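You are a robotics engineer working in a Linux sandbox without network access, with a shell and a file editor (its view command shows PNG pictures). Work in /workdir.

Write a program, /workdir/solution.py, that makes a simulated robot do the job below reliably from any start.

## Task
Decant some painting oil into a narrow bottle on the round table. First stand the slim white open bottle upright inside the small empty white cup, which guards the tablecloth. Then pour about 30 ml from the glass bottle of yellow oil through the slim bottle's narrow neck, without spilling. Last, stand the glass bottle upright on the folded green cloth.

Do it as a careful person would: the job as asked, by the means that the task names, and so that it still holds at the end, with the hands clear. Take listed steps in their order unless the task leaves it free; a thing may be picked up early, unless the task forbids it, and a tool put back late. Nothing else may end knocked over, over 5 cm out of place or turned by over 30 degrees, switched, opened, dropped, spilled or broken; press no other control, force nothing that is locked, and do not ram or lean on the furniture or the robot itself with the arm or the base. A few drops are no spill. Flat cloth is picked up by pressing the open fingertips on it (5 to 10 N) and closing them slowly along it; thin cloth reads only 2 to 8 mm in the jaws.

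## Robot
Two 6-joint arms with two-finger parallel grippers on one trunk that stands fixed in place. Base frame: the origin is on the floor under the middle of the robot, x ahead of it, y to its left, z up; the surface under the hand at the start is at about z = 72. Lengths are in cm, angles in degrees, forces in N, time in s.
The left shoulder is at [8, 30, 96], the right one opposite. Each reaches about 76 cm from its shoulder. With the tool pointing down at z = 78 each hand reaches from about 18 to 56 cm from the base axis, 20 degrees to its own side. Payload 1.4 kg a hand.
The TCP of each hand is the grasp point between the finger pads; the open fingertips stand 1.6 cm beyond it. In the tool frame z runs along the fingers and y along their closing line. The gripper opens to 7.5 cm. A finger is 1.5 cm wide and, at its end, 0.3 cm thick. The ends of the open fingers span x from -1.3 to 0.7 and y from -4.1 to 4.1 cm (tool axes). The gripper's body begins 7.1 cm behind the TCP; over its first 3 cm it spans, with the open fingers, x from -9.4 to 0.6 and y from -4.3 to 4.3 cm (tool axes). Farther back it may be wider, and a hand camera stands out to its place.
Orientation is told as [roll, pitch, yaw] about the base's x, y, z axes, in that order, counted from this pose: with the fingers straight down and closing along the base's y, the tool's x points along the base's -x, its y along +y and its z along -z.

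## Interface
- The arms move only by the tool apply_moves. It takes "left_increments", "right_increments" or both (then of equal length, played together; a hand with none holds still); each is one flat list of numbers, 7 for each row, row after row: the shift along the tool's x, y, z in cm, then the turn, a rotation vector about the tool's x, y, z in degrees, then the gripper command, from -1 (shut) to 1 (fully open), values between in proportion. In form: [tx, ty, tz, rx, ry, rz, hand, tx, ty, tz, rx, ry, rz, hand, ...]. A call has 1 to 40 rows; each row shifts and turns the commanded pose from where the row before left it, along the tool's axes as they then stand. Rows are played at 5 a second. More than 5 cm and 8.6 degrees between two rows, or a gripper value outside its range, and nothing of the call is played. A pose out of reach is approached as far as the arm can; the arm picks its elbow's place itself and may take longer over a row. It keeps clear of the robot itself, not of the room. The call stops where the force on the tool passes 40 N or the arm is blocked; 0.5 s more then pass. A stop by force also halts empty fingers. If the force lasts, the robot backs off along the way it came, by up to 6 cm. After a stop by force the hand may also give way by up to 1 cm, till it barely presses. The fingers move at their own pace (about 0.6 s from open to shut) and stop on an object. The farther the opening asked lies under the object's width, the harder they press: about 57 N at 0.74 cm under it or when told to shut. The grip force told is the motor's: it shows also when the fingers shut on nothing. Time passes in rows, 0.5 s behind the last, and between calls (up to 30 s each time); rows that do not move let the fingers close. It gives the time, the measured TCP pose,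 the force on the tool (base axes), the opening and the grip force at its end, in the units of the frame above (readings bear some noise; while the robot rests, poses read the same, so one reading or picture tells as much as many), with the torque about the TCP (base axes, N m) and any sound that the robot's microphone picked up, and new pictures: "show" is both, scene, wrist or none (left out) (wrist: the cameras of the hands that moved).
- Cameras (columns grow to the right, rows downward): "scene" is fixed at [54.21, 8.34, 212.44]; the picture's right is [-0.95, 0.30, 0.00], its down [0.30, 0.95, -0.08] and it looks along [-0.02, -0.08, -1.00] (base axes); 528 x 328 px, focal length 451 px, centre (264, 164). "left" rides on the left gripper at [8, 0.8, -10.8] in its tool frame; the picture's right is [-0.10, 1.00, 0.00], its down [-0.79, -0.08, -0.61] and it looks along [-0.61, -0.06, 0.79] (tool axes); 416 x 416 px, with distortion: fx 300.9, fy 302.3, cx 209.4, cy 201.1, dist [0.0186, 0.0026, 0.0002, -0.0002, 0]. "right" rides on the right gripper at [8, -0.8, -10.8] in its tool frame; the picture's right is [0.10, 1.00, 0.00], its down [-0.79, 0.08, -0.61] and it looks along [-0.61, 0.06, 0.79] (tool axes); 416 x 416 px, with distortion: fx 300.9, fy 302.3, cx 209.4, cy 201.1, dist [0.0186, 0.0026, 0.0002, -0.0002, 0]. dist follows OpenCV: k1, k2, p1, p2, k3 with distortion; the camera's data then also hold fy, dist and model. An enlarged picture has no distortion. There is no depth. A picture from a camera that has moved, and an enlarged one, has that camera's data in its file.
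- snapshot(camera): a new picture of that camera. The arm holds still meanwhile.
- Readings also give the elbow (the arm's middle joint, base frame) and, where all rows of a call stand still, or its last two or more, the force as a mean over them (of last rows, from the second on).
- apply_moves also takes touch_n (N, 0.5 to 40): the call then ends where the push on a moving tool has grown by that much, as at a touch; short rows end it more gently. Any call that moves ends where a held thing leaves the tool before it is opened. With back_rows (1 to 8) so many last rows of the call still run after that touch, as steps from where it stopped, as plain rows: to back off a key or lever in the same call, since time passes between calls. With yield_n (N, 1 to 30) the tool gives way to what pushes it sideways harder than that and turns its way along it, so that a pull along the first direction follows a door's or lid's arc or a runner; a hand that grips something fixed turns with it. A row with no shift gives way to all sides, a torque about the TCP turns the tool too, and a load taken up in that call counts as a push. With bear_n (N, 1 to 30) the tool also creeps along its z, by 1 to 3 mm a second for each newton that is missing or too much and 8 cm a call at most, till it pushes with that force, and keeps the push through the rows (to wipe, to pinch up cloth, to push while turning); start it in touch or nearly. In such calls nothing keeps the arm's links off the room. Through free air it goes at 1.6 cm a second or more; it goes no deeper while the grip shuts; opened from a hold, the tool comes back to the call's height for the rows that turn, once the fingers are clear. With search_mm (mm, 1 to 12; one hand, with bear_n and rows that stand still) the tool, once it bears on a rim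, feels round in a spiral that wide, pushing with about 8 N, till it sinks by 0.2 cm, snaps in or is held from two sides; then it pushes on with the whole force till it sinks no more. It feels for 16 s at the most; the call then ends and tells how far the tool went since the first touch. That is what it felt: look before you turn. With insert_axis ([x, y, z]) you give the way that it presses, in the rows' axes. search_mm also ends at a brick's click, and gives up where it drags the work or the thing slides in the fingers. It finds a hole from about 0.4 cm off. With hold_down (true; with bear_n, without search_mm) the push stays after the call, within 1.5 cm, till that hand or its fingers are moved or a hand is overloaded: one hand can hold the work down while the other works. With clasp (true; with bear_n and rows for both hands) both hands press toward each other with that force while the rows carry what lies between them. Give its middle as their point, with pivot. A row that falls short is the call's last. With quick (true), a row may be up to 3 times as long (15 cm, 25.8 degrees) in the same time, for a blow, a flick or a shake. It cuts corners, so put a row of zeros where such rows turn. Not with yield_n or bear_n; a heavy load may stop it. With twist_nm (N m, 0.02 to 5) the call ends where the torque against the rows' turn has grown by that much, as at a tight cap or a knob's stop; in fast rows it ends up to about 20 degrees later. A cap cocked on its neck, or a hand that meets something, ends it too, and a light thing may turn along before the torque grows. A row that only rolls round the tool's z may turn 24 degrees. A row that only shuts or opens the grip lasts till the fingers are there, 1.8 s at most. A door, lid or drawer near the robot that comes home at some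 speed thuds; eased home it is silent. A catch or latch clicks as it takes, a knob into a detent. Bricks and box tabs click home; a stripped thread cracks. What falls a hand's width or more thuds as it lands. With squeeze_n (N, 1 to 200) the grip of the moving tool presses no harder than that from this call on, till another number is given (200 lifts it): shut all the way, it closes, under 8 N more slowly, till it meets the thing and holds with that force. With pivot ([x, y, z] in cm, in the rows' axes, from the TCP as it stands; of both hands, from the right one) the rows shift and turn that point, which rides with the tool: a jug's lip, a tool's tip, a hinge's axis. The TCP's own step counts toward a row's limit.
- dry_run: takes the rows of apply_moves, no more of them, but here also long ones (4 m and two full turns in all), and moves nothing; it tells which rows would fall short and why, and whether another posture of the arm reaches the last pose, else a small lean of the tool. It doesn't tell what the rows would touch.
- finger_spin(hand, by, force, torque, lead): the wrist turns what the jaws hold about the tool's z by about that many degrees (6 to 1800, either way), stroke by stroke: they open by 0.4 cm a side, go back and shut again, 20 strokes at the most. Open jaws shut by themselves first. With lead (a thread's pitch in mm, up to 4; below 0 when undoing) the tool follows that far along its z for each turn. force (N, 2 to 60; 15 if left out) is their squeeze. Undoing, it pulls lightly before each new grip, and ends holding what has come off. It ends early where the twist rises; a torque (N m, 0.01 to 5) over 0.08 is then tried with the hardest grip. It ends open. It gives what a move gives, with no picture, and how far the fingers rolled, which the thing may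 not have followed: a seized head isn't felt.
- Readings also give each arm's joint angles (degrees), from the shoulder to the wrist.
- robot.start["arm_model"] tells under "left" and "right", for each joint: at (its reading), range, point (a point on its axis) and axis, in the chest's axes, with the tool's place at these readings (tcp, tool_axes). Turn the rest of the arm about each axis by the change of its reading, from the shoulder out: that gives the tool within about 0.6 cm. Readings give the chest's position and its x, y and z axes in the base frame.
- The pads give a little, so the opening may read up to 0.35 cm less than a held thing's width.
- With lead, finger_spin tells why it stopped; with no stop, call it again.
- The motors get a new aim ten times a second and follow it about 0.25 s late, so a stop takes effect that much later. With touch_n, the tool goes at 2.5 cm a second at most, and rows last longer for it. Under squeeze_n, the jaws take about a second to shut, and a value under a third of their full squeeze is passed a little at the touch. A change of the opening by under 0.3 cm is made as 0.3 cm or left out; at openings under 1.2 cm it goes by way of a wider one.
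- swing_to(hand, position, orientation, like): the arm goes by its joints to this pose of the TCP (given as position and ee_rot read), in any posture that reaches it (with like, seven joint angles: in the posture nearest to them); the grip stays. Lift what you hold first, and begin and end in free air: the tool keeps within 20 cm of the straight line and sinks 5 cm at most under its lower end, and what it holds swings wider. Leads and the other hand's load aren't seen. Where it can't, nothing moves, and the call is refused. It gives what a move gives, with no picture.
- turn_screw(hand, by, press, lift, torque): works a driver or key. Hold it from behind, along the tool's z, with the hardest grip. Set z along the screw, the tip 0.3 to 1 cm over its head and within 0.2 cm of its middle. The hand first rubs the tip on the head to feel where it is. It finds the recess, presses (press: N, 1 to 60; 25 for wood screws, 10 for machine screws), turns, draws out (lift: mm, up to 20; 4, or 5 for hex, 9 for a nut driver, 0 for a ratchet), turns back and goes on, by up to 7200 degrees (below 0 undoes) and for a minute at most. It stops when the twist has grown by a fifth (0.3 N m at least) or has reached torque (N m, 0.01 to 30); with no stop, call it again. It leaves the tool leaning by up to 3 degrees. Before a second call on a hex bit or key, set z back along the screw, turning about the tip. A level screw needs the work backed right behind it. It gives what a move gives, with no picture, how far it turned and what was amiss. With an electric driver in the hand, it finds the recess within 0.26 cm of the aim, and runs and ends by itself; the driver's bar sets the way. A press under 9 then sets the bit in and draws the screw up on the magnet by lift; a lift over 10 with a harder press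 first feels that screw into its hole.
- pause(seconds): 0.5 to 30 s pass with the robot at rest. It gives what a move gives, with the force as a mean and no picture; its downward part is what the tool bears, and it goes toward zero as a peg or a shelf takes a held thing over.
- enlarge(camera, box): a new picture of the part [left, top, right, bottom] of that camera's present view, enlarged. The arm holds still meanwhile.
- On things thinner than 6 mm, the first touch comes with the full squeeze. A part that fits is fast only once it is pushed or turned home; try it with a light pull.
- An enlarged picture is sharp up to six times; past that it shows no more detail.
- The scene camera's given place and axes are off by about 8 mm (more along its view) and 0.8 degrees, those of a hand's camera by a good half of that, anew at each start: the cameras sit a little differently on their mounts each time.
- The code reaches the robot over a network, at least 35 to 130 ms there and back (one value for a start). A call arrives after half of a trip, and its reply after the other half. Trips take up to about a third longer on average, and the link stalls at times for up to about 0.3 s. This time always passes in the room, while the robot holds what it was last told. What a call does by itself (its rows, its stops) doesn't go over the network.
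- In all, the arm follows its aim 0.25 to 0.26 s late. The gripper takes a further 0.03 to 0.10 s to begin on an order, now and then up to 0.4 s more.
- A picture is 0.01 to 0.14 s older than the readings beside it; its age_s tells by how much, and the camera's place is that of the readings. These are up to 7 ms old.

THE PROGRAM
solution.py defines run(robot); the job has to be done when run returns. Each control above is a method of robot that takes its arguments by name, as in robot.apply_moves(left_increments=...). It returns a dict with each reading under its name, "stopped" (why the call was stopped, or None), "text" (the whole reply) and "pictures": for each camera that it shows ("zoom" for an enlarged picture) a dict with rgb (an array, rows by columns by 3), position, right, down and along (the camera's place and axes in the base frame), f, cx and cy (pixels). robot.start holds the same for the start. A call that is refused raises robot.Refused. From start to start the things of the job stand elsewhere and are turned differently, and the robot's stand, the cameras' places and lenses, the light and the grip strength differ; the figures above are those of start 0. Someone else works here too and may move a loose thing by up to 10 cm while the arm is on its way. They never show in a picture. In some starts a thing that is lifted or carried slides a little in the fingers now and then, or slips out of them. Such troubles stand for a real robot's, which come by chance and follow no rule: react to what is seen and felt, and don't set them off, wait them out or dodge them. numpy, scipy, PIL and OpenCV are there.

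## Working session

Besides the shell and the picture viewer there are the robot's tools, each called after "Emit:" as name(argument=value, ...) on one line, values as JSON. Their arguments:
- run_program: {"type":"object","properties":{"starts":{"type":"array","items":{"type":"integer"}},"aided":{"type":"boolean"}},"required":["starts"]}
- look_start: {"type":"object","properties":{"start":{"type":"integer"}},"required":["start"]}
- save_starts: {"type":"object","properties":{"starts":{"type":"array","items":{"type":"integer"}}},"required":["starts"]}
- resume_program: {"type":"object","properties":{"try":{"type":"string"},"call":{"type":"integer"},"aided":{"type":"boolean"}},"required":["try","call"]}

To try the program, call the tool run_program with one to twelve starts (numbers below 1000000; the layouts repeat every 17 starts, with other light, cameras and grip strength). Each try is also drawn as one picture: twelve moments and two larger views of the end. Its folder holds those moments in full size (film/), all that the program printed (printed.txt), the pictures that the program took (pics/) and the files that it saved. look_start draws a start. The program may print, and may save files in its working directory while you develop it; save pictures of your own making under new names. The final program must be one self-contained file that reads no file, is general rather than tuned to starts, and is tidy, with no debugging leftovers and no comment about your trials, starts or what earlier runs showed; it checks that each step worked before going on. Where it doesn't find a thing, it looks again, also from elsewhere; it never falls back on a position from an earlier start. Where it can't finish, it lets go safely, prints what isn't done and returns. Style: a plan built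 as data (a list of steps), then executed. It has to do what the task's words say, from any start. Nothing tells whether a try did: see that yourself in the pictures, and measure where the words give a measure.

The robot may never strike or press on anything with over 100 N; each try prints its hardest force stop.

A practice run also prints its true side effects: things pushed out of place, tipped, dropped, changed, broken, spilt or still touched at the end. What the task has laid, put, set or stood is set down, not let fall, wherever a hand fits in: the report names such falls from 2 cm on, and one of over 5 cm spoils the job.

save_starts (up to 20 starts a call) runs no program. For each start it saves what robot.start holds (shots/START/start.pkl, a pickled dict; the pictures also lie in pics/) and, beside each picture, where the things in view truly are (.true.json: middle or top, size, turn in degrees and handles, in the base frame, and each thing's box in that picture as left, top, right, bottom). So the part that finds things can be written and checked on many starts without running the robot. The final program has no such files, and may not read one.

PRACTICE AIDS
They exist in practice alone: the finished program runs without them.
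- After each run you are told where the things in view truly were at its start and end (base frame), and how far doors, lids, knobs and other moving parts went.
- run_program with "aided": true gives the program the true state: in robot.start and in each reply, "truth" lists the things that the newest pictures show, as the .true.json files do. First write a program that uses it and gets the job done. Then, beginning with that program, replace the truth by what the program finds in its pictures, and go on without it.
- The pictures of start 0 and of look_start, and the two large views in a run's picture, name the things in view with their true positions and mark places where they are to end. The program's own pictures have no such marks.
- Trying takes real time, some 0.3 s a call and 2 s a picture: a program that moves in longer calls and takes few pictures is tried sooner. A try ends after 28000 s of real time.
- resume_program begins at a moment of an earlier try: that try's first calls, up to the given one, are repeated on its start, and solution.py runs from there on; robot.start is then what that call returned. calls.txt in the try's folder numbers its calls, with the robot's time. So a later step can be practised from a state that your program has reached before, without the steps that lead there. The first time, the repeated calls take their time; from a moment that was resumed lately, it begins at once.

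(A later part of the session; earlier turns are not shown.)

```bash
cd /workdir/dev; cat parts/d_arm.py parts/e_table.py
```

```text
# ---------------------------------------------------------------- the arms

OPEN, SHUT = 1.0, -1.0
CAMERA_SLANT = 37.7     # the hand camera looks this far across the fingers' direction


def hand_spheres(half_opening):
    """Rows of x, y, z and radius in the tool frame that cover the gripper and its camera."""
    finger = ((-0.3, 0.2, 1, 0.9), (-1.2, 0.6, -1.3, 1.4), (-0.8, 1.3, -4.5, 1.7), (-4, 1, -3.5, 1.6),
              (-8.2, 1.4, -6, 1.7), (-4.5, 1.4, -6, 1.7), (-0.8, 1.4, -6, 1.7))
    return np.array([(x, s * (half_opening + y), z, r) for x, y, z, r in finger for s in (1, -1)]
                    + [(x, y, -8, 1.7) for x, y in product((-0.9, -4.5, -8), (-2.9, 0, 2.9))]
                    + [(-4.9, 0, -11, 3.1), (-4.9, 0, -14.5, 3.1), (1, 0, -12.5, 1), (4.5, 0, -12.5, 1),
                       (9.2, 0, -12.4, 2)])


class Arm:
    """An arm with its hand camera. Its moves allow for the joints' give and friction."""

    LOW = np.array([-140, -88, 2, -88, -88, -118.0])
    HIGH = np.array([140, 118, 175, 88, 88, 118.0])
    STIFFNESS = np.array([80, 80, 80, 10, 10, 10.0])                # N m per radian
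    FRICTION = np.array([0.17, 0.65, 0.42, 0.43, 0.23, 0.22])       # as the lag that it causes
    FRICTION_PER_KG = np.array([0.45, 1.4, 0.2, 0.9, 0.25, 0.1])

    def __init__(self, robot, side):
        self.robot, self.side = robot, side
        model, chest = robot.start["arm_model"][side], robot.start["chest position"]
        points, last_axis = np.add(model["point"], chest), np.array(model["axis"][6])
        wrist = points[6] + last_axis * ((points[5] - points[6]) @ last_axis)
        links = np.array([points[3] - points[1], points[4] - points[3], wrist - points[4]])
        self.base = np.array([points[0, 0], points[0, 1], points[1, 2]])
        self.offset = apart(points[0], points[1])
        self.lengths = np.linalg.norm(links, axis=1)
        self.crook = 90 - elevation(links[1]) - model["at"][1] - model["at"][3]
        self.wrist = np.array(model["tool_axes"]) @ (wrist - chest - model["tcp"])
        self.bend = Pose()                  # from the tool as read to the tool as its camera finds it
        self.trim = np.zeros((2, 6))        # learnt corrections for joints that turn back, and forth
        self.grip, self.held, self.grasp, self.mass = OPEN, None, None, 0.0
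        self._read(robot.start)
        self.command, self.aim = self.reading, self.joints(self.reading)
        picture = robot.start["pictures"][side]
        fingers = View(picture).fit(FINGERS, self.pose, self.pose.p, (0.3,) * 4, 0.8, colour="dark")
        self.mount = Pose((self.pose.p - fingers.place) @ self.pose.R * (fingers.quality > 0.7))
        self.lens = self.mount @ (self.pose.inverse() @ np.array(picture["position"]))

    @property
    def pose(self):
        return self.reading @ self.bend

    @property
    def load(self):
        """The pose of what the hand holds."""
        return self.pose @ self.grasp

    def chain(self, q):
        """The places of the shoulder, the elbow and the two wrist joints, and the tool's pose as read."""
        out = heading(q[0])
        across = np.array([-out[1], out[0], 0.0])
        slopes = np.radians(np.cumsum(q[1:4]) + [0, self.crook, 0])[:, None]
        links = np.sin(slopes) * out + np.cos(slopes) * UP
        points = np.cumsum([self.base + self.offset * out, *(self.lengths[:, None] * links)], 0)
        x = np.cos(slopes[2]) * out - np.sin(slopes[2]) * UP
        R = np.stack([x, across, links[2]], 1) @ turn(-q[4] * X) @ turn(q[5] * UP)
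        return points, Pose(points[3] - R @ self.wrist, R)

    def pose_at(self, q):
        return self.chain(q)[1] @ self.bend

    def joints(self, pose):
        """The joint angles for a pose; for one out of reach, the elbow's falls below its range."""
        pose = pose @ self.bend.inverse()
        wrist = pose @ self.wrist - self.base
        out = heading(bearing(wrist))
        x, y, z = np.array([out, [-out[1], out[0], 0.0], UP]) @ pose.R
        slope = math.degrees(math.atan2(x[2], z[2])) % 360
        upper, fore, hand = self.lengths
        far, high = wrist @ out - self.offset - hand * sin(slope), wrist[2] - hand * cos(slope)
        fold = math.degrees(math.acos(np.clip((far ** 2 + high ** 2 - upper ** 2 - fore ** 2) / (2 * upper * fore), -1, 1)))
        shoulder = math.degrees(math.atan2(far, high) - math.atan2(fore * sin(fold), upper + fore * cos(fold)))
        elbow = fold - self.crook if fold > 0 else -20
        return np.array([bearing(wrist), shoulder, elbow, slope - shoulder - elbow,
                         math.degrees(math.asin(np.clip(y[2], -1, 1))), math.degrees(math.atan2(y[0], y[1]))])

    def slack(self, q):
        """How far, as an angle, the joints are from their limits and the elbow from straight."""
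        return min((q - self.LOW).min(), (self.HIGH - q).min(), 0.5 * (q[2] + self.crook - 12))

    def spheres(self, q):
        """Rows of x, y, z and radius that cover the arm and what it holds."""
        points, pose = self.chain(q)
        pose = pose @ self.bend
        hand = hand_spheres(self.opening / 2)
        limbs = [points[i] + (points[i + 1] - points[i]) * k / 4 for i in (0, 1) for k in range(1, 5)] + [points[3]]
        rows = [np.column_stack([pose @ hand[:, :3], hand[:, 3]]), [(*p, 4.0) for p in limbs]]
        if self.held:
            r, load = self.held.radius, pose @ self.grasp
            rows.append([(*load.at(h), r) for h in np.linspace(r / 2, self.held.height - r, 7)])
        return np.vstack(rows)

    def aiming(self, eye, target, dip):
        """The pose that puts the camera at eye, with the target dip degrees below its axis."""
        R = hand_axes(bearing(target - eye), elevation(target - eye) + dip + 90 - CAMERA_SLANT)
        return Pose(eye - R @ self.lens, R)

    def view(self, frame=None):
        """A new picture from the hand's camera, or of a part of it enlarged."""
        if frame is None:
            picture = self.robot.snapshot(camera=self.side)["pictures"][self.side]
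        else:
            picture = self.robot.enlarge(camera=self.side, box=frame)["pictures"]["zoom"]
        return View(picture, self.pose @ self.mount @ self.reading.inverse())

    def level_by(self, upright):
        """Take the lean that the camera finds in an upright thing to be the hand's own."""
        self.bend = Pose(R=self.reading.R.T @ upright.R.T @ self.pose.R)

    def line(self, goal, stride=1.2, swing=3.0, learn=True):
        path = [self.joints(pose) for pose in self.pose_at(self.aim).path_to(goal, stride, swing)]
        if min(map(self.slack, path)) < -4:
            raise Trouble(f"the {self.side} hand's way is out of reach")
        self.follow(path, learn)

    def follow(self, path, learn=True):
        """Pass through these joint angles, leading each joint by what sag and friction take from it."""
        last, way, commands = self.joints(self.pose), np.zeros(6), []
        for q in path:
            moving = np.abs(q - last) > 0.05
            way, last = np.where(moving, np.sign(q - last), way), np.where(moving, q, last)
            commands.append(self._lead(q, way))
        self.aim = path[-1]
        self._play(commands + [commands[-1], self._lead(self.aim, 0 * way)])
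        if learn:
            miss = np.clip(self.aim - self.joints(self.pose), -1, 1) * (way != 0)
            self.trim = np.clip(self.trim + miss * np.where([way < 0, way > 0], 0.6, 0.3), -1.5, 1.5)

    def close_on(self, thing, pose, squeeze, mass):
        self.grip = SHUT
        self._play([self.command] * 7, squeeze_n=squeeze)
        if abs(self.opening - 2 * thing.radius) > 0.5:
            self.release()
            raise Trouble(f"the fingers missed the {thing.name}")
        self.held, self.mass = thing, mass
        self.hold_at(pose)

    def hold_at(self, pose):
        """Note where the held thing is, its x axis turned toward the hand."""
        grasp = self.pose.inverse() @ pose
        axis = unit(grasp.R[:, 2] * [1, 0, 1])
        toward = unit(axis * axis[2] - UP)
        self.grasp = Pose(grasp.at(10) - 10 * axis, np.stack([toward, np.cross(axis, toward), axis], 1))

    def lower(self, drop):
        """Go down by about drop, and on in small steps until the held thing rests on something."""
        start = self.pose_at(self.aim)
        self.line(start.moved((1.2 - drop) * UP))
        for beyond in np.arange(-0.8, 4.0, 0.4):
            self.line(start.moved(-(drop + beyond) * UP), 0.2, learn=False)
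            if self.pose.p[2] - self.pose_at(self.aim).p[2] > 0.6:
                self.mass = 0.0
                self.follow([self.joints(self.pose)] * 3, learn=False)
                return
        raise Trouble(f"the {self.held.name} did not come to rest")

    def release(self):
        self.grip, self.held, self.mass = OPEN, None, 0.0
        self._play([self.command] * 5)

    def _lead(self, q, way):
        q = q + np.select([way < 0, way > 0], self.trim, self.trim.mean(0))
        q = q + way * (self.FRICTION + self.mass * self.FRICTION_PER_KG)
        if self.mass:
            centre = self.bend @ self.grasp.at(0.4 * self.held.height)
            rise = np.array([(self.chain(q + d)[1] @ centre - self.chain(q - d)[1] @ centre)[2] for d in np.eye(6) / 2])
            q = q + np.degrees(9.81 * self.mass * np.degrees(rise) / 100 / self.STIFFNESS)
        return self.chain(np.clip(q, self.LOW + 0.3, self.HIGH - 0.3))[1]

    def _play(self, commands, **options):
        rows = []
        for command in commands:
            for pose in self.command.path_to(command, 4.8, 8.3):
                step, self.command = self.command.inverse() @ pose, pose
                rows.append([*step.p, *turn_vector(step.R), self.grip])
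        for first in range(0, len(rows), 40):
            increments = [float(value) for row in rows[first:first + 40] for value in row]
            reply = self.robot.apply_moves(**{f"{self.side}_increments": increments}, show="none", **options)
            self._read(reply)
            lost = self.held and self.opening < self.held.radius * 0.7
            if reply["stopped"] or lost or "out of reach" in reply["text"]:
                self.command, self.aim = self.reading, self.joints(self.pose)
                raise Trouble(reply["stopped"] or f"the {self.side} hand did not get there")

    def _read(self, reply):
        roll, pitch, yaw = reply[f"{self.side}_ee_rot"]
        self.reading = Pose(reply[f"{self.side}_position"], hand_axes(yaw, -pitch, roll))
        self.opening = reply[f"{self.side}_opening"]


# ---------------------------------------------------------------- the table: finding things and ways

class Table:
    """Knows where things stand, and moves the arms among them."""

    CENTRE = np.array([55.0, 2.0, TABLE])

    def __init__(self, robot):
        self.robot = robot
        self.arms = self.left, self.right = Arm(robot, "left"), Arm(robot, "right")
        self.places = {}
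        self.doubts = []        # places where a close look did not confirm a thing

    def find(self, *things):
        """Search the whole table for these things, from one view after another."""
        missing, feet = list(things), grid(self.CENTRE, (X, 27, 0.5), (Y, 38, 0.5))
        for view in self._overviews():
            for thing in tuple(missing):
                scores = view.match(thing, feet)
                for other, place in self.places.items():
                    if other is not thing and CLOTH not in (thing, other):
                        scores[apart(feet, place) < 4.5] = 0
                for doubted, place in self.doubts:
                    scores[apart(feet, place) < 4.5] *= 0.85 if doubted is thing else 1
                if scores.max() > thing.enough:
                    self.places[thing] = feet[scores.argmax()]
                    missing.remove(thing)
            if not missing:
                return
        raise Trouble(f"the {missing[0].name} is not to be seen")

    def _overviews(self):
        yield self.scene()
        free = [arm for arm in self.arms if not arm.held]
        for arm in free:
            self.park(arm)
        yield self.scene()
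        for arm in free:
            self.take_viewpoint(arm, self.CENTRE, 48, 50, dip=8)
            view = arm.view()
            self.park(arm)
            yield view

    def scene(self):
        return View(self.robot.snapshot(camera="scene")["pictures"]["scene"])

    def sight(self, arm, thing, half, lean=3.0, view=None):
        """Measure a standing thing with a hand's camera, half cm around where it is thought to be."""
        view, step = view or arm.view(), min(0.5, half / 6)
        expected = Pose(self.places[thing])
        try:
            sighting = view.locate(thing, expected, arm.pose.p, (half, half, 0.8, lean), *box(half, min(half, 2.5), step))
        except Trouble:
            self.doubts.append((thing, expected.p))
            raise
        self.places[thing] = sighting.place
        return sighting

    def inspect(self, arm, thing, rise=35):
        """Take a close look at a thing, which may have been moved; returns where it stands."""
        for _ in range(3):
            before = self.places[thing]
            self.take_viewpoint(arm, before + 8 * UP, 31, rise, dip=10, subject=(thing,))
            view = arm.view()
            try:
                sighting = self.sight(arm, thing, 4.5, view=view)
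            except Trouble:
                sighting = self.sight(arm, thing, 13, view=view)
            if apart(sighting.place, before) < 4.5:
                break
        arm.level_by(sighting.seen)
        return sighting.place

    def room(self, arm, spheres, spare=()):
        """The least distance from these spheres to the table, the things not spared and the other arm."""
        centres, radii = spheres[:, :3], spheres[:, 3]
        gaps = [centres[:, 2] - TABLE]
        for thing, place in self.places.items():
            if thing not in spare and thing is not CLOTH:
                out, over = apart(centres, place) - thing.radius, centres[:, 2] - TABLE - thing.height
                gaps.append(np.where(out > 0, np.hypot(out, np.maximum(over, 0)), np.maximum(out, over)))
        other = self.left if arm is self.right else self.right
        body = other.spheres(other.aim)
        gaps.append((cdist(centres, body[:, :3]) - body[:, 3]).min(1) - 1.5)
        return (np.min(gaps, 0) - radii).min()

    def choose(self, arm, options, purpose, spare=()):
        """Of options (penalty, poses, result), the result whose poses leave the arm most slack and room."""
        ranked = []
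        for penalty, poses, result in options:
            joints = [arm.joints(pose) for pose in poses]
            slack = min(map(arm.slack, joints))
            if slack > 0:
                ranked.append((min(slack, 12) / 12 - penalty, joints, result))
        best, choice = -math.inf, None
        for worth, joints, result in sorted(ranked, key=lambda entry: -entry[0]):
            if worth > best:
                room = min(self.room(arm, arm.spheres(q), spare) for q in joints)
                if room > 0.2 and worth - max(0, 1 - room / 3) * 2 > best:
                    best, choice = worth - max(0, 1 - room / 3) * 2, result
        if choice is None:
            raise OutOfReach(f"the {arm.side} hand cannot get into place to {purpose}")
        return choice

    def take_viewpoint(self, arm, target, distance, rise, dip, subject=()):
        """Bring a camera to look at target from about this distance and angle above it."""
        def options():
            home = bearing(arm.base - target)
            for swerve, farther, higher in product(range(-40, 41, 10), (0, 4, -3, 8, 14), (0, 10, 20, -7)):
                way = cos(rise + higher) * heading(home + swerve) + sin(rise + higher) * UP
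                line = np.array([(*(target + d * way), 4.0) for d in range(9, 24, 3)])
                hidden = max(0.0, -self.room(arm, line, subject))
                pose = arm.aiming(target + (distance + farther) * way, target, dip)
                yield abs(swerve) / 200 + abs(farther) / 25 + abs(higher) / 40 + hidden / 3, [pose], pose

        self.travel(arm, self.choose(arm, options(), "look"))

    def park(self, arm):
        self.travel(arm, Pose(arm.base * [0, 1.1, 0] + [31, 0, TABLE + 27], hand_axes(0, 0)))

    def travel(self, arm, goal):
        """Go to a pose by the way, direct or raised or drawn in, that keeps best clear of everything."""
        def detours(pose):
            inward = heading(bearing(arm.base - pose.p))
            shifts = (7 * UP, 14 * UP, 10 * inward, 9 * inward + 9 * UP, -10 * pose.R[:, 2])
            joints = [arm.joints(pose.moved(shift)) for shift in shifts]
            return [[]] + [[q] for q in joints if arm.slack(q) > 0]

        def cost(route):
            samples = joint_path(route, 4.0)
            rooms = np.array([self.room(arm, arm.spheres(q)) for q in samples])
            tipped = sum((arm.pose_at(q) @ arm.grasp).tilt > steepest for q in samples) if arm.held else 0
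            return np.sum(np.maximum(5 - rooms, 0) ** 3) + 200 * tipped + 0.5 * len(samples), rooms

        end = arm.joints(goal)
        steepest = arm.held and max(45, arm.load.tilt, (goal @ arm.grasp).tilt) + 2
        routes = [[arm.aim, *first, *last, end] for first, last in product(detours(arm.pose_at(arm.aim)), detours(goal))]
        if np.abs(end - arm.aim).max() < 0.5:
            return
        route = routes[0] if cost(routes[0])[0] < 30 else min(routes, key=lambda r: cost(r)[0])
        rooms = cost(route)[1]
        if rooms.min() < min(0, rooms[0], rooms[-1]) - 0.3:
            raise Trouble(f"the {arm.side} hand finds no free way")
        arm.follow(joint_path(route, 2.0 if arm.held else 3.5, eased=True))


def joint_path(route, step, eased=False):
    """Joint angles along a route, about step degrees apart; eased, it starts and ends slowly."""
    marks = np.cumsum([0] + [np.max(np.abs(b - a) * [1, 1, 1, 0.7, 0.7, 0.5]) for a, b in zip(route, route[1:])])
    shares = np.linspace(0, 1, int(marks[-1] / step * (1.4 if eased else 1)) + 3)
    if eased:
        shares = (1 - np.cos(np.pi * shares)) / 2
    return np.transpose([np.interp(shares * marks[-1], marks, joint) for joint in np.transpose(route)])
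```

```bash
cd /workdir/dev; cat parts/f_pour.py parts/g_job.py
```

```text
# ---------------------------------------------------------------- pouring

BORE_HEIGHTS = np.arange(0.375, OIL_HEIGHT, 0.05)
BORE_RADII = np.interp(BORE_HEIGHTS, (8.55, 10.02, 11.87), (2.74, 2.47, 1.14))


def volume_below(tilt, level):
    """The oil in the tilted bottle when its surface lies level cm above the collar's middle."""
    depth = np.clip((level - (BORE_HEIGHTS - COLLAR_HEIGHT) * cos(tilt)) / sin(tilt) / BORE_RADII, -1, 1)
    return 0.05 * np.sum(BORE_RADII ** 2 * (np.pi - np.arccos(depth) + depth * np.sqrt(1 - depth ** 2)))


def brim(tilt):
    """The level at which oil reaches the lip."""
    return (OIL_HEIGHT - COLLAR_HEIGHT) * cos(tilt) - BORE_RADII[-1] * sin(tilt)


def tilt_for(volume, head):
    """The tilt at which this much oil stands head cm above the lip."""
    tilts = np.arange(110, 30, -2.0)
    return float(np.interp(volume, [volume_below(t, brim(t) + head) for t in tilts], tilts))


def lip_of(bottle):
    axis = bottle.R[:, 2]
    return bottle.at(OIL_HEIGHT) + 1.2 * unit(axis * axis[2] - UP)


class Pour:
    """The oil bottle over the slim one. The pouring hand's camera keeps the lip over the mouth;
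    the other hand's camera reads the oil's level on the bottle's shoulder."""

    GAP, SHORT = 1.2, 0.3       # the lip's place: above the mouth, and short of its middle
    HEAD = 0.55                 # oil this high above the lip runs in a thin stream

    def __init__(self, table, arm, watcher):
        self.table, self.arm, self.watcher = table, arm, watcher
        self.mouth = table.places[SLIM] + SLIM_HEIGHT * UP
        self.course, self.twist, self.first_tilt = table.choose(arm, self._stances(), "pour", spare=(SLIM,))
        self.tilt, self.rise = self.first_tilt, 4.5
        self.full = self.skew = self.collar_offset = None
        self.poured = 0.0

    def _stances(self):
        for course, twist, first in product(range(110, 200, 5), range(-5, 36, 5), (52, 58, 64)):
            poses = [self._hand_pose(course, twist, tilt, rise) for tilt, rise in ((first, 4.5), (70, 2), (90, 1))]
            yield abs(twist - 5) / 80 + abs(course - 150) / 150 + (first - 52) / 40, poses, (course, twist, first)

    def _hand_pose(self, course, twist, tilt, rise):
        """The bottle's top points toward the heading course, the hand beside it and raised by twist."""
        bottle = Pose(R=turn(course * UP) @ turn(tilt * Y) @ turn((90 + twist) * UP))
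        lip = self.mouth + (self.GAP + rise) * UP - self.SHORT * heading(course)
        return bottle.moved(lip - lip_of(bottle)) @ self.arm.grasp.inverse()

    def post_watcher(self):
        """Set the other hand's camera a little below the oil's surface, looking at the bottle's shoulder."""
        def options():
            pouring = self.arm.spheres(self.arm.joints(self._hand_pose(self.course, self.twist, 80, 0)))
            for angle, distance in product(range(25, 71, 5), (26, 28, 30, 33)):
                pose = self.watcher.aiming(self.mouth + distance * heading(self.course - angle), self.mouth, -5)
                body = self.watcher.spheres(self.watcher.joints(pose))
                gap = (cdist(body[:, :3], pouring[:, :3]) - body[:, 3:] - pouring[:, 3]).min()
                yield abs(angle - 50) / 40 + abs(distance - 28) / 20 + max(0, 7 - gap) / 2, [pose], pose

        self.table.travel(self.watcher, self.table.choose(self.watcher, options(), "watch"))
        self.overview = self.watcher.view()

    def approach(self):
        self.table.travel(self.arm, self._hand_pose(self.course, self.twist, self.tilt, self.rise))
        self.aim(3.0)

    def tip(self, tilt, rise=0.0, swing=1.5):
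        """Turn the bottle about its lip, which ends rise cm above its pouring place."""
        n = int(max(abs(tilt - self.tilt) / swing, abs(rise - self.rise) / 0.5)) + 1
        steps = np.linspace((self.tilt, self.rise), (tilt, rise), n + 1)[1:]
        self.tilt, self.rise = tilt, rise
        self.arm.follow([self.arm.joints(self._hand_pose(self.course, self.twist, *step)) for step in steps])

    def aim(self, half=0.6):
        """Find collar and mouth anew; returns how far, sideways, the lip is from its place."""
        view = self.arm.view()
        track_collar(self.arm, view)
        expected = Pose(self.mouth - SLIM_HEIGHT * UP)
        neck = view.locate(NECK, expected, self.mouth, (half, half, half, 3), *box(half, half, max(0.15, half / 12)))
        self.mouth = neck.seen.at(SLIM_HEIGHT)
        return apart(lip_of(self.arm.load), self.mouth - self.SHORT * heading(self.course))

    def gauge(self):
        """The bottle's tilt as read, and the oil's level."""
        first = self.collar_offset is None
        expected = self.arm.load.moved(self.table.places[SLIM] + SLIM_HEIGHT * UP - self.mouth if first else self.collar_offset)
        view = self.watcher.view(self.overview.frame(expected.at(10.5), 5.5))
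        half = 1.8 if first else 0.6
        bottle = view.locate(COLLAR, expected, expected.at(COLLAR_HEIGHT), (0.3, 0.3, 0.5, 1),
                             (view.axes[0], half, 0.06), (view.axes[1], half, 0.06)).seen
        self.collar_offset = bottle.at(COLLAR_HEIGHT) - self.arm.load.at(COLLAR_HEIGHT)
        return self.arm.load.tilt, oil_level(view, bottle)

    def calibrate(self):
        """Tilt on until the oil nears the lip. Its volume is the same at each tilt, which tells
        both the volume and the skew between the tilt as read and the true one."""
        marks = []
        for _ in range(12):
            marks.append(self.gauge())
            self.full, self.skew = fit_volume(marks)
            last = tilt_for(self.full, -0.15) - self.skew
            if self.tilt > last - 1:
                return
            tilt = min(self.tilt + 5, last)
            self.tip(tilt, 0.15 * (last - tilt))
            self.aim(1.0)
        raise Trouble("the oil's level makes no sense")

    def measure(self):
        tilt, level = self.gauge()
        self.poured = self.full - volume_below(tilt + self.skew, level)

    def centre(self):
        for _ in range(6):
            if self.aim() < 0.2:
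                return
            self.tip(self.tilt)

    def run(self, dose):
        """Let a thin stream run, tilt back to measure at rest, and top up if need be."""
        rest = self.tilt
        steepest = tilt_for(self.full - dose, self.HEAD) - self.skew
        for _ in range(4):
            self.centre()
            for _ in range(30):
                wanted = tilt_for(self.full - self.poured, self.HEAD) - self.skew
                self.tip(min(wanted, steepest, self.tilt + 2))
                if self.aim() > 0.6:
                    break
                self.measure()
                if self.poured > dose - 2:
                    break
            self.tip(rest, swing=2.5)
            self.arm.robot.pause(seconds=2)
            self.measure()
            if self.poured > dose - 4:
                return

    def withdraw(self):
        self.tip(self.first_tilt, 4.5, swing=2.5)


def track_collar(arm, view):
    """Follow the oil bottle as it slides in the fingers, by its collar."""
    seen = view.locate(COLLAR, arm.load, arm.pose.p, (0.5, 0.5, 0.5, 0.5), *box(0.6, 0.6, 0.15)).seen
    if np.linalg.norm(seen.at(COLLAR_HEIGHT) - arm.load.at(COLLAR_HEIGHT)) > 0.12:
        arm.hold_at(seen)


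def oil_level(view, bottle):
    """The height over the collar's middle at which the amber ends on the near side of the shoulder."""
    axis = bottle.R[:, 2]
    side, up = unit(np.cross(UP, axis)), unit(UP - axis * axis[2])
    side *= np.sign(side @ (view.eye - bottle.p))
    shoulder = (BORE_HEIGHTS > 7.8) & (BORE_HEIGHTS < 11.5)
    h, r, levels = BORE_HEIGHTS[shoulder], BORE_RADII[shoulder], np.arange(-4.5, 0.6, 0.01)
    high = (levels[:, None] - (h - COLLAR_HEIGHT) * axis[2]) / up[2]
    wide = np.sqrt(np.maximum(r ** 2 - high ** 2, 0))
    line = bottle.p + h[:, None] * axis + high[..., None] * up + wide[..., None] * side
    step = sum(view.sample(view.maps["amber"], line - d * UP) - view.sample(view.maps["amber"], line + d * UP)
               for d in (0.03, 0.08, 0.15))
    scores = np.nansum(step * (wide > 0.3), 1)
    return levels[scores.argmax()]


def fit_volume(marks):
    """The volume and the skew of the tilt that agree best with these pairs of tilt and level."""
    fits = []
    for skew in np.arange(-8, 8.1, 0.25):
        volumes = np.array([volume_below(tilt + skew, level) for tilt, level in marks])
        volume = np.median(volumes[-3:])
        fits.append((np.sum(np.log1p(((volumes - volume) / 2.5) ** 2)) * 2 + (skew / 3) ** 2, volume, skew))
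    return min(fits)[1:]


# ---------------------------------------------------------------- the job

def front_grasps(arm, foot, height):
    """Fingers pointing away from the shoulder and slanting down, the camera below them."""
    for swerve, pitch in product(range(-40, 41, 10), range(45, 81, 5)):
        R = hand_axes(bearing(foot - arm.base) + swerve, pitch)
        yield abs(swerve) / 100 + (pitch - 45) / 80, Pose(foot + height * UP, R)


def side_grasps(foot, height):
    """Fingers pointing to the robot's left and slanting down, the camera over the bottle's mouth."""
    for yaw, slant in product(range(50, 141, 3), (42, 36, 48)):
        yield abs(slant - 42) / 20 + abs(yaw - 90) / 200, Pose(foot + height * UP, hand_axes(yaw + 180, slant - 90))


def backed(pose, distance):
    return pose.moved(-distance * pose.R[:, 2])


class Job(Table):
    """The steps of the job, and what has been done of it."""

    def __init__(self, robot):
        super().__init__(robot)
        self.stood, self.poured, self.clear = set(), 0.0, False

    def survey(self):
        self.find(OIL, CUP, SLIM, CLOTH)

    def pick(self, arm, thing, grasps, lift, squeeze, mass):
        """Close in on a thing with a look at each stage, grip it and lift it."""
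        foot = self.inspect(arm, thing)
        options = ((penalty, [backed(pose, 10), backed(pose, 5), pose, pose.moved(lift * UP)], pose)
                   for penalty, pose in grasps(foot))
        grasp = self.choose(arm, options, f"take the {thing.name}", spare=(thing,)).moved(-foot)
        self.travel(arm, backed(grasp, 10).moved(foot))
        for half, lean, distance in ((3.0, 2.5, 5), (1.5, 1.0, 0), (1.0, 0.3, 0)):
            sighting = self.sight(arm, thing, half, lean)
            arm.level_by(sighting.seen)
            arm.line(backed(grasp, distance).moved(sighting.place))
        arm.close_on(thing, Pose(sighting.place), squeeze, mass)
        del self.places[thing]
        arm.line(arm.pose_at(arm.aim).moved(lift * UP), stride=0.8)

    def carry_to(self, arm, foot, height, spare=()):
        """Bring the held thing upright to height above foot, turned as suits the arm."""
        def options():
            for yaw in range(0, 360, 5):
                pose = Pose(foot, turn(yaw * UP)) @ arm.grasp.inverse()
                yield np.abs(arm.joints(pose) - arm.aim).max() / 150, [pose.moved(height * UP), pose.moved(3 * UP), backed(pose, 8).moved(6 * UP)], pose

        pose = self.choose(arm, options(), f"set the {arm.held.name} down", spare)
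        self.travel(arm, pose.moved(height * UP))

    def let_go(self, arm):
        thing, foot = arm.held, arm.load.p
        arm.release()
        self.places[thing] = foot
        self.back_off(arm)

    def back_off(self, arm):
        arm.line(backed(arm.pose_at(arm.aim), 10))

    def pick_slim(self):
        self.pick(self.left, SLIM, lambda foot: front_grasps(self.left, foot, 10.5), 11.0, 20, 0.02)

    def stand_slim(self):
        """The left hand lowers the bottle while the right hand's camera lines it up with the cup."""
        carrier, observer = self.left, self.right
        self.carry_to(carrier, self.inspect(observer, CUP, rise=23), 11.5, spare=(CUP,))
        for _ in range(5):
            view = observer.view()
            cup = self.sight(observer, CUP, 4, view=view).seen
            bottle = view.locate(SLIM, carrier.load, carrier.pose.p, (1.5, 1.5, 1.5, 4), *box(3, 3, 0.4)).seen
            shift = (cup.at(CUP_FLOOR) - bottle.p) @ cup.R
            lean = np.degrees(np.cross(bottle.R[:, 2], cup.R[:, 2]))
            if np.hypot(*shift[:2]) < 0.4 and np.linalg.norm(lean) < 3:
                break
            carrier.line(carrier.pose_at(carrier.aim).turned(0.8 * lean, carrier.load.p).moved(shift * [1, 1, 0]), 0.5)
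        else:
            raise Trouble("the slim bottle does not line up with the cup")
        carrier.lower(-shift[2])
        self.let_go(carrier)
        self.check_slim(observer)
        self.stood.add(SLIM)
        self.park(carrier)

    def check_slim(self, arm, view=None):
        """See that the slim bottle stands upright in the cup; returns the bottle as seen."""
        view = view or arm.view()
        cup = self.sight(arm, CUP, 4, view=view)
        expected = Pose(cup.seen.at(CUP_FLOOR), cup.seen.R)
        bottle = view.locate(NECK, expected, expected.p, (0.7, 0.7, 0.2, 2), *box(1.5, 0, 0.3))
        self.places[SLIM] = cup.place + (bottle.seen.p - cup.seen.p) @ cup.seen.R
        if (cup.seen.inverse() @ bottle.seen).tilt > 7:
            raise Trouble("the slim bottle leans in the cup")
        return bottle.seen

    def pick_oil(self):
        self.pick(self.right, OIL, lambda foot: side_grasps(foot, 7.4), 7.0, 200, 0.32)
        track_collar(self.right, self.right.view())

    def pour(self):
        pour = Pour(self, self.right, self.left)
        pour.post_watcher()
        self.left.level_by(self.check_slim(self.left, pour.overview))
        pour.overview = self.left.view()
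        pour.approach()
        try:
            pour.calibrate()
            pour.run(DOSE - self.poured)
        finally:
            self.poured += pour.poured
            pour.withdraw()

    def stand_oil(self):
        arm = self.right
        for _ in range(3):
            before = self.places[CLOTH]
            self.carry_to(arm, before + CLOTH.height * UP, 6)
            self.find(CLOTH)
            if apart(self.places[CLOTH], before) < 2.5:
                break
        track_collar(arm, arm.view())
        arm.lower(arm.load.p[2] - TABLE - CLOTH.height)
        self.let_go(arm)
        self.sight(arm, OIL, 2)
        self.stood.add(OIL)

    def clear_hands(self):
        for arm in self.arms:
            self.park(arm)
        self.clear = True


class Step(NamedTuple):
    name: str
    act: Callable
    done: Callable


PLAN = [
    Step("find the things", Job.survey, lambda job: CLOTH in job.places),
    Step("pick up the slim bottle", Job.pick_slim, lambda job: job.left.held is SLIM or SLIM in job.stood),
    Step("stand the slim bottle in the cup", Job.stand_slim, lambda job: SLIM in job.stood),
    Step("pick up the oil bottle", Job.pick_oil, lambda job: job.right.held is OIL or OIL in job.stood),
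    Step("pour 30 ml into the slim bottle", Job.pour, lambda job: job.poured > DOSE - 5),
    Step("stand the oil bottle on the cloth", Job.stand_oil, lambda job: OIL in job.stood),
    Step("take the hands clear", Job.clear_hands, lambda job: job.clear),
]


def run(robot):
    job = Job(robot)
    for step in PLAN:
        print(step.name)
        step.act(job)
```

```bash
cd /workdir/dev; for f in harness.py t_harness.py brief.py show.py multi.py replay.py sim.py t_arm.py; do echo "=== $f"; cat $f; done; ls ../runs
```

```text
=== harness.py
"""Runs prog.run with logging: trace.txt (text), trace.pkl (pictures and arguments), ov/*.png (overlays)."""
import pickle,os,sys,time,traceback
import prog
from prog import *
from draw import overlay
np.set_printoptions(suppress=True,linewidth=220,precision=2)
NAMES={SLIM:'empty var',CUP:'mixing',OIL:'linseed',CLOTH:'folded',NECK:'empty var',COLLAR:'linseed'}
class Proxy:
    Refused=None
    def __init__(s,r):
        s.r=r;s.start=r.start;s.Refused=r.Refused;s.truth={};s.n=0;s.clock=0;s.note(r.start)
    def note(s,rep):
        s.clock=rep.get('clock',s.clock)
        for t in rep.get('truth') or []:
            if 'centre' in t and t['name'].startswith(tuple(NAMES.values())):
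                o=s.truth.get(t['name']);s.truth[t['name']]=t
                held=[a.held for a in ARMS if a.held]
                if o and not any(t['name'].startswith(NAMES[h]) for h in held):
                    d=np.subtract(t['centre'],o['centre'])
                    if np.linalg.norm(d)>0.5 or abs(t.get('tilt',0)-o.get('tilt',0))>3: log('MOVED',t['name'],np.array(o['centre']),'->',np.array(t['centre']),'tilt',t.get('tilt'))
    def T(s,th):
        t=[t for k,t in s.truth.items() if k.startswith(NAMES[th])];return t[0] if t else None
    def __getattr__(s,k):
        f=getattr(s.r,k)
        def g(**kw):
            rep=f(**kw);s.n+=1;s.note(rep)
            extra=[l for l in rep['text'].split('\n') if any(w in l for w in('reach','stopped','sound','heard','thud'))]
            if extra: log('   TEXT',*extra)
            return rep
        return g
LOG=[];REC=[];ARMS=[];P=None
def log(*a): LOG.append('%d t%.0f '%((P.n,P.clock) if P else (0,0))+' '.join(('%.2f'%x if isinstance(x,float) else str(x)) for x in a))
def wrap(cls,name):
    def deco(f):
        old=getattr(cls,name);setattr(cls,name,lambda *a,**k:f(old,*a,**k))
    return deco
DONE=False
def install():
    @wrap(View,'__init__')
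    def _(old,s,picture,correction=Pose()):
        old(s,picture,correction);s.pic=picture;s.corr=correction;s.n=P.n;s.marks=[];REC.append(dict(n=P.n,pic=picture,corr=(correction.p,correction.R),marks=s.marks,truth=dict(P.truth)))
    @wrap(View,'fit')
    def _(old,s,*a,**k):
        s.lastfit=old(s,*a,**k);s.fits=getattr(s,'fits',[])+[s.lastfit];return s.lastfit
    @wrap(View,'match')
    def _(old,s,*a,**k):
        r=old(s,*a,**k);s.lastscore=r.max();return r
    @wrap(View,'locate')
    def _(old,s,thing,expected,pivot,spread,*axes):
        s.fits=[];f=None
        try: f=old(s,thing,expected,pivot,spread,*axes);return f
        finally:
            f=f or max(s.fits,key=lambda x:x.quality);key=[k for k,v in vars(prog).items() if v is thing][0]
            s.marks.append(dict(thing=key,expected=(expected.p,expected.R),pivot=pivot,spread=spread,axes=axes,seen=(f.seen.p,f.seen.R),q=f.quality,score=s.lastscore))
            t=P.T(thing);tr=''
            if t and thing in(SLIM,CUP,OIL): tr='true-place %s'%(np.array([*t['centre'][:2],t['foot_top_z'][0]])-f.place)
            log('  see',key,'sc',float(s.lastscore),'q',float(f.quality),'(%s)'%' '.join('%.2f'%x.quality for x in s.fits),'d',f.place-expected.p,'lean',turn_vector(f.seen.R@expected.R.T).round(1),tr)
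    @wrap(Arm,'__init__')
    def _(old,s,*a):
        old(s,*a);ARMS.append(s);log('mount',s.side,s.mount.p)
    @wrap(Arm,'follow')
    def _(old,s,path,learn=True):
        try: return old(s,path,learn)
        finally: log(s.side[0],len(path),'at',s.pose.p.round(1),'err',s.pose.p-s.pose_at(path[-1]).p,'dq',(s.joints(s.pose)-path[-1]).round(1),'sl %.0f'%s.slack(path[-1]),'op',s.opening)
    @wrap(Arm,'close_on')
    def _(old,s,*a):
        try: return old(s,*a)
        finally: log('GRIP',s.opening,s.grasp and s.grasp.inverse().p,'bend',turn_vector(s.bend.R))
    @wrap(Table,'find')
    def _(old,s,*ts):
        old(s,*ts);log('found',*[(t.name,s.places[t][:2]) for t in ts])
    @wrap(Pour,'aim')
    def _(old,s,*a):
        r=old(s,*a);B=s.arm.load;F=turn(s.course*UP);t,m=P.T(OIL),P.T(SLIM);tr=''
        if t and m:
            Bt=Pose(R=turn(bearing(B.R[:,2])*UP)@turn(t['tilt']*Y));Bt=Bt.moved(np.array(t['centre'])-Bt.at(7.15));tr='true %s tilt %s'%((lip_of(Bt)-m['centre']-7.5*UP)@F,t['tilt'])
        log('AIM gap',(lip_of(B)-s.mouth)@F,'tilt %.1f'%B.tilt,'mouth',s.mouth,tr);return r
    oldl=prog.oil_level
    def lvl(view,b):
        r=oldl(view,b);view.marks.append(dict(level=r,bottle=(b.p,b.R)));return r
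    prog.oil_level=lvl
    @wrap(Pour,'gauge')
    def _(old,s):
        r=old(s);log('GAUGE tilt %.1f level %.2f head %.2f V0skew %.1f'%(r[0],r[1],r[1]-brim(r[0]+(s.skew or 0)),volume_below(*r)),'off',s.collar_offset,'full/skew',s.full,s.skew,'poured %.1f'%(s.full-volume_below(r[0]+s.skew,r[1])) if s.full else '');return r
    @wrap(Pour,'approach')
    def _(old,s):
        log('STANCE',s.course,s.twist,s.first_tilt,'watch',s.watcher.pose@s.watcher.lens-s.table.places[SLIM]-15*UP);return old(s)
    prog.print=lambda *a:(log('##',*a),print(*a))
def run(robot):
    global P,DONE
    P=Proxy(robot);LOG.clear();REC.clear();ARMS.clear()
    if not DONE: install();DONE=True
    try: prog.run(P)
    except Exception: log(traceback.format_exc());print(traceback.format_exc()[-300:])
    finally:
        open('trace.txt','w').write('\n'.join(LOG)+'\n');pickle.dump(REC,open('trace.pkl','wb'))
=== t_harness.py
import pickle,json,os,harness
os.chdir('/tmp')
class R:
    start=pickle.load(open('/workdir/shots/0/start.pkl','rb'));Refused=KeyError
    j=json.load(open('/workdir/shots/0/pics/000_scene.true.json'));start['truth']=j if isinstance(j,list) else j['things']
    def snapshot(s,camera): return dict(s.start,text='')
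    def apply_moves(s,**k): raise SystemExit(print('reached first move',harness.LOG))
harness.run(R())
=== brief.py
"""brief.py RUN...: the gist of traces."""
import sys,glob,re
import numpy as np
np.set_printoptions(suppress=True,precision=2,linewidth=200)
def nums(s): return [float(x) for x in re.findall(r'-?\d+\.?\d*',s)]
for run in sys.argv[1:]:
  for f in sorted(glob.glob(f'/workdir/runs/{run}*/trace.txt')):
    L=open(f).read().split('\n');print('=====',f.split('/')[-2],[l for l in L if re.match(r'\d+ t\d+',l)][-1].split()[:2])
    G=[];A=[];Q={}
    for l in L:
        if any(k in l for k in('MOVED','TEXT','rouble','Error','OutOfReach','!!','GRIP','STANCE')) or ('##' in l and ':' in l): print('  ',l[:190])
        m=re.search(r'see (\w+) sc ([\d.]+) q ([\d.]+)',l)
        if m: Q.setdefault(m[1],[]).append((float(m[3]),float(m[2]),l.split()[0]))
        if 'GAUGE' in l: G.append(l)
        if 'AIM' in l and 'true' in l:
            v=nums(l[l.index('gap'):]);A.append(v[:4]+v[7:11])
    print('   minq',{k:'%.2f@%s sc%.2f'%(min(v)[0],min(v)[2],min(x[1] for x in v)) for k,v in Q.items()})
    if G:
        g=[nums(l[l.index('tilt'):].replace('V0skew',''))for l in G]
        print('   gauge',' '.join('%.0f:%.0f'%(x[0],x[3]) for x in g),'|',G[-1][G[-1].index('full/'):])
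        A=np.array(A);run_=np.array([x[2] for x in g[:len(A)]])>0.1
        if run_.any():
            a=A[:len(run_)][run_];print('   true gap mean',a[:,4:7].mean(0),'min',a[:,4:7].min(0),'max',a[:,4:7].max(0),'true-own',(a[:,4:8]-a[:,:4]).mean(0))
=== show.py
"""show.py RUN cols scale n n n | n:m:step  -> overlays of the pictures taken at those calls"""
import pickle,glob,sys
import prog
from draw import *
def load(run): return pickle.load(open((glob.glob(f'/workdir/runs/{run}/trace.pkl') or glob.glob(f'/workdir/runs/{run}*/trace.pkl'))[0],'rb'))
def draw(r,k=1):
    v=View(r['pic'],Pose(*r['corr']));it=[];tx=str(r['n'])
    for m,col in zip(r['marks'],[(255,0,0),(0,255,0),(0,0,255),(255,0,255)]*3):
        if 'thing' in m: it.append((getattr(prog,m['thing']).shape,Pose(*m['seen']),col));tx+=' %.2f/%.2f'%(m['score'],m['q'])
        else:
            c=Pose(*m['bottle']);a=c.R[:,2];side=unit(np.cross(UP,a));side*=np.sign(side@(v.eye-c.p));o=c.at(12.1)+m['level']*UP;u=unit(a*[1,1,0])
            it.append((np.array([o-d*u+w*side for d,w in((4.2,2.7),(3.6,2.7),(2.5,2.5),(1.6,2.1))]),Pose(),(0,255,255)));tx+=' L%.2f'%m['level']
    return overlay(r['pic'],v,it,k,tx)
if __name__=='__main__':
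    R=load(sys.argv[1]);sel=[]
    for a in sys.argv[4:]:
        if ':' in a:
            b=[int(x) for x in a.split(':')];sel+=[r for r in R if b[0]<=r['n']<=b[1]][::b[2] if len(b)>2 else 1]
        else: sel+=[r for r in R if r['n']==int(a)]
    sheet([draw(r,float(sys.argv[3])*(416/528 if r['pic']['rgb'].shape[1]==528 else 1)) for r in sel],int(sys.argv[2]))
=== multi.py
"""multi.py cols scale RUN:n[,n..] ...   (prefix r to rerun locate)"""
import sys
from replay import *
ims=[]
for a in sys.argv[3:]:
    run,ns=a.lstrip('r').split('=');R=load(run.replace('/','_start'))
    for r in select(R,ns.split(',')):
        if a[0]=='r': redo(r)
        ims.append(draw(r,float(sys.argv[2])*(416/528 if r['pic']['rgb'].shape[1]==528 else 1)))
sheet(ims,int(sys.argv[1]))
=== replay.py
"""replay.py RUN [cols scale n | n:m[:step]]: rerun the recorded locate calls with the present code."""
import sys,time
from show import *
np.set_printoptions(suppress=True,linewidth=200,precision=2)
def select(R,args):
    sel=[]
    for a in args:
        if ':' in a:
            b=[int(x) for x in a.split(':')];sel+=[r for r in R if b[0]<=r['n']<=b[1]][::b[2] if len(b)>2 else 1]
        else: sel+=[r for r in R if r['n']==int(a)]
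    return sel
def redo(r,quiet=False):
    v=View(r['pic'],Pose(*r['corr']))
    for m in r['marks']:
        if 'thing' not in m: continue
        t0=time.time();old=Pose(*m['seen']);E=Pose(*m['expected'])
        try: f=v.locate(getattr(prog,m['thing']),E,m['pivot'],m['spread'],*m['axes'])
        except Trouble as e: print(r['n'],m['thing'],'FAIL','was q %.2f'%m['q']);continue
        if not quiet: print(r['n'],m['thing'],'q %.2f (was %.2f)'%(f.quality,m['q']),'d',f.place-E.p,'top moved',f.seen.at(12)-old.at(12),'%.2fs'%(time.time()-t0))
        m['seen']=(f.seen.p,f.seen.R);m['q']=f.quality
if __name__=='__main__':
    R=load(sys.argv[1]);sel=select(R,sys.argv[4:]) if len(sys.argv)>4 else R
    for r in sel: redo(r)
    if len(sys.argv)>4: sheet([draw(r,float(sys.argv[3])) for r in sel],int(sys.argv[2]))
=== sim.py
"""Kinematic stand-in for the robot, with vision replaced by the truth: checks planning and clutter clearance."""
import pickle,json,sys,time
import prog
from prog import *
from scipy.spatial.transform import Rotation as Rot
from t_scene import truth
np.set_printoptions(suppress=True,linewidth=200,precision=1)
def things(s):
    d={}
    for c in('scene','left','right'):
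        j=json.load(open(f'../shots/{s}/pics/000_{c}.true.json'));j=j if isinstance(j,list) else j['things']
        d.update({t['name']:t for t in j if 'centre' in t})
    return d
def sim(s,moves={},verbose=False):
    class Robot:
        start=pickle.load(open(f'../shots/{s}/start.pkl','rb'))
        def pause(self,seconds): pass
    T={k:np.array([*v[:2],72.])+moves.get(k,0) for k,v in truth(s).items()};robot=Robot();log=[];worst={}
    clutter={n:t for n,t in things(s).items() if not n.startswith(('empty var','mixing','linseed','folded','round','tablecloth')) and t['foot_top_z'][0]>60 and max(t['size'][:2])<60}
    J=Job(robot);state={'step':'','V':0,'rows':0}
    def follow(self,path,learn=True):
        for q in path:
            S=self.spheres(q);state['rows']+=1
            for n,t in clutter.items():
                c=np.array(t['centre']);l=(S[:,:3]-c)@turn(t['yaw']*UP);hs=np.array(t['size'])/2
                o=np.maximum(abs(l)-hs,0)
                if abs(hs[0]-hs[1])<0.3: o[:,0]=np.maximum(np.hypot(l[:,0],l[:,1])-hs[0],0);o[:,1]=0
                g=(np.linalg.norm(o,axis=1)-S[:,3]).min()
                if g<worst.get(n,(3,))[0]: worst[n]=(round(g,1),state['step'],self.side[0])
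            sl=self.slack(q)
            if sl<worst.get('slack',(4,))[0]: worst['slack']=(round(sl,1),state['step'],self.side[0])
        self.aim=path[-1];self.reading=self.chain(self.aim)[1]
    Arm.follow=follow;Arm._play=lambda self,*a,**k:setattr(self,'opening',7.5)
    def close_on(self,thing,pose,squeeze,mass):
        self.held=thing;self.opening=2*thing.radius;self.hold_at(pose);z=self.pose.R[:,2];log.append('%s yaw %.0f el %.0f sl %.0f'%(thing.name[:4],bearing(z),elevation(z),self.slack(self.aim)))
    Arm.close_on=close_on
    def lower(self,drop):
        self.line(self.pose.moved(-drop*UP));T[self.held]=self.load.p;z=self.pose.R[:,2];log.append('put yaw %.0f sl %.0f'%(bearing(z),self.slack(self.aim)))
    Arm.lower=lower
    class V:
        def __init__(s,arm): s.arm=arm
        def locate(s,thing,expected,*a):
            p=expected if thing in(COLLAR,NECK) or thing not in J.places else Pose(T[thing]);return Sighting(p,p.p,1)
    Arm.view=lambda self,frame=None:V(self)
    def find(self,*ts):
        for t in ts: self.places[t]=T[t]
    Table.find=find
    def cal(self):
        for t in(60,70,80,88): self.tip(t,max(0,(75-t)*.15))
        log.append('pour %d tw %d sl %.0f watch %.0f d %.0f sl %.0f'%(self.course,self.twist,self.arm.slack(self.arm.aim),self.course-bearing(self.watcher.pose@self.watcher.lens-self.mouth),apart(self.watcher.pose@self.watcher.lens,self.mouth),self.watcher.slack(self.watcher.aim)))
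    Pour.calibrate=cal;Pour.run=lambda self,dose:setattr(self,'poured',30)
    t0=time.time()
    try:
        for st in PLAN: state['step']=st.act.__name__;st.act(J)
    except Trouble as e: log.append('!!!! '+state['step']+' '+str(e))
    print(s,'%.0fs %dr'%(time.time()-t0,state['rows']),' | '.join(log),{k[:12]:(float(v[0]),*v[1:]) for k,v in worst.items()},flush=True)
if __name__=='__main__':
    for s in map(int,sys.argv[1:]): sim(s)
=== t_arm.py
import pickle,time
from prog import *
import kin
np.set_printoptions(suppress=True,linewidth=200,precision=3)
class R: start=pickle.load(open('../shots/0/start.pkl','rb'))
for h in('left','right'):
    a=Arm(R,h);k=kin.Kin(R.start,h);print(a.crook,k.bend,a.lens,a.mount.p)
    rng=np.random.default_rng(0);e=0
    for i in range(200):
        q=np.array([0,45,80,0,0,0])+rng.uniform(-1,1,6)*[40,40,50,60,80,110]
        p,Rm=k.fk(q);P=a.pose_at(q)
        if np.abs(k.ik(p,Rm)[0]-q).max()<1e-3: e=max(e,np.abs(P.p-p).max(),np.abs(P.R-Rm).max(),np.abs(a.joints(P)-q).max())
    t0=time.time()
    for i in range(200): a.joints(P)
    t1=time.time()
    for i in range(200): a.spheres(q)
    print(e,(t1-t0)/200,(time.time()-t1)/200)
from t_scene import truth
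for s in range(17):
    st=pickle.load(open(f'../shots/{s}/start.pkl','rb'));v=View(st['pictures']['scene']);T=truth(s);o=''
    feet=grid([55,3,TABLE],(X,27,0.45),(Y,38,0.45));t0=time.time()
    for th in(SLIM,CUP,OIL,CLOTH):
        sc=v.match(th,feet);d=np.hypot(*(feet-T[th])[:,:2].T);i=np.argmax(np.where(d<4,sc,-9));j=np.argmax(np.where(d>(6 if th!=CLOTH else 12),sc,-9))
        o+=' | %.2f %s next %.2f %s'%(sc[i],(feet[i]-T[th])[:2].round(1),sc[j],feet[j][:2].round(0))
    print(s,o,'%.1fs'%(time.time()-t0))
002_start0
003_start15
004_start10
005_start15
006_start14
007_start14
008_start15
009_start15
010_start15
011_start0
011_start1
011_start17
011_start18
011_start2
011_start3
011_start4
011_start5
011_start6
011_start7
011_start8
011_start9
012_start7
013_start15
014_start15
015_start0
015_start1
015_start2
015_start3
015_start4
015_start5
016_start0
016_start1
016_start2
016_start3
016_start4
016_start5
017_start1
018_start1
```

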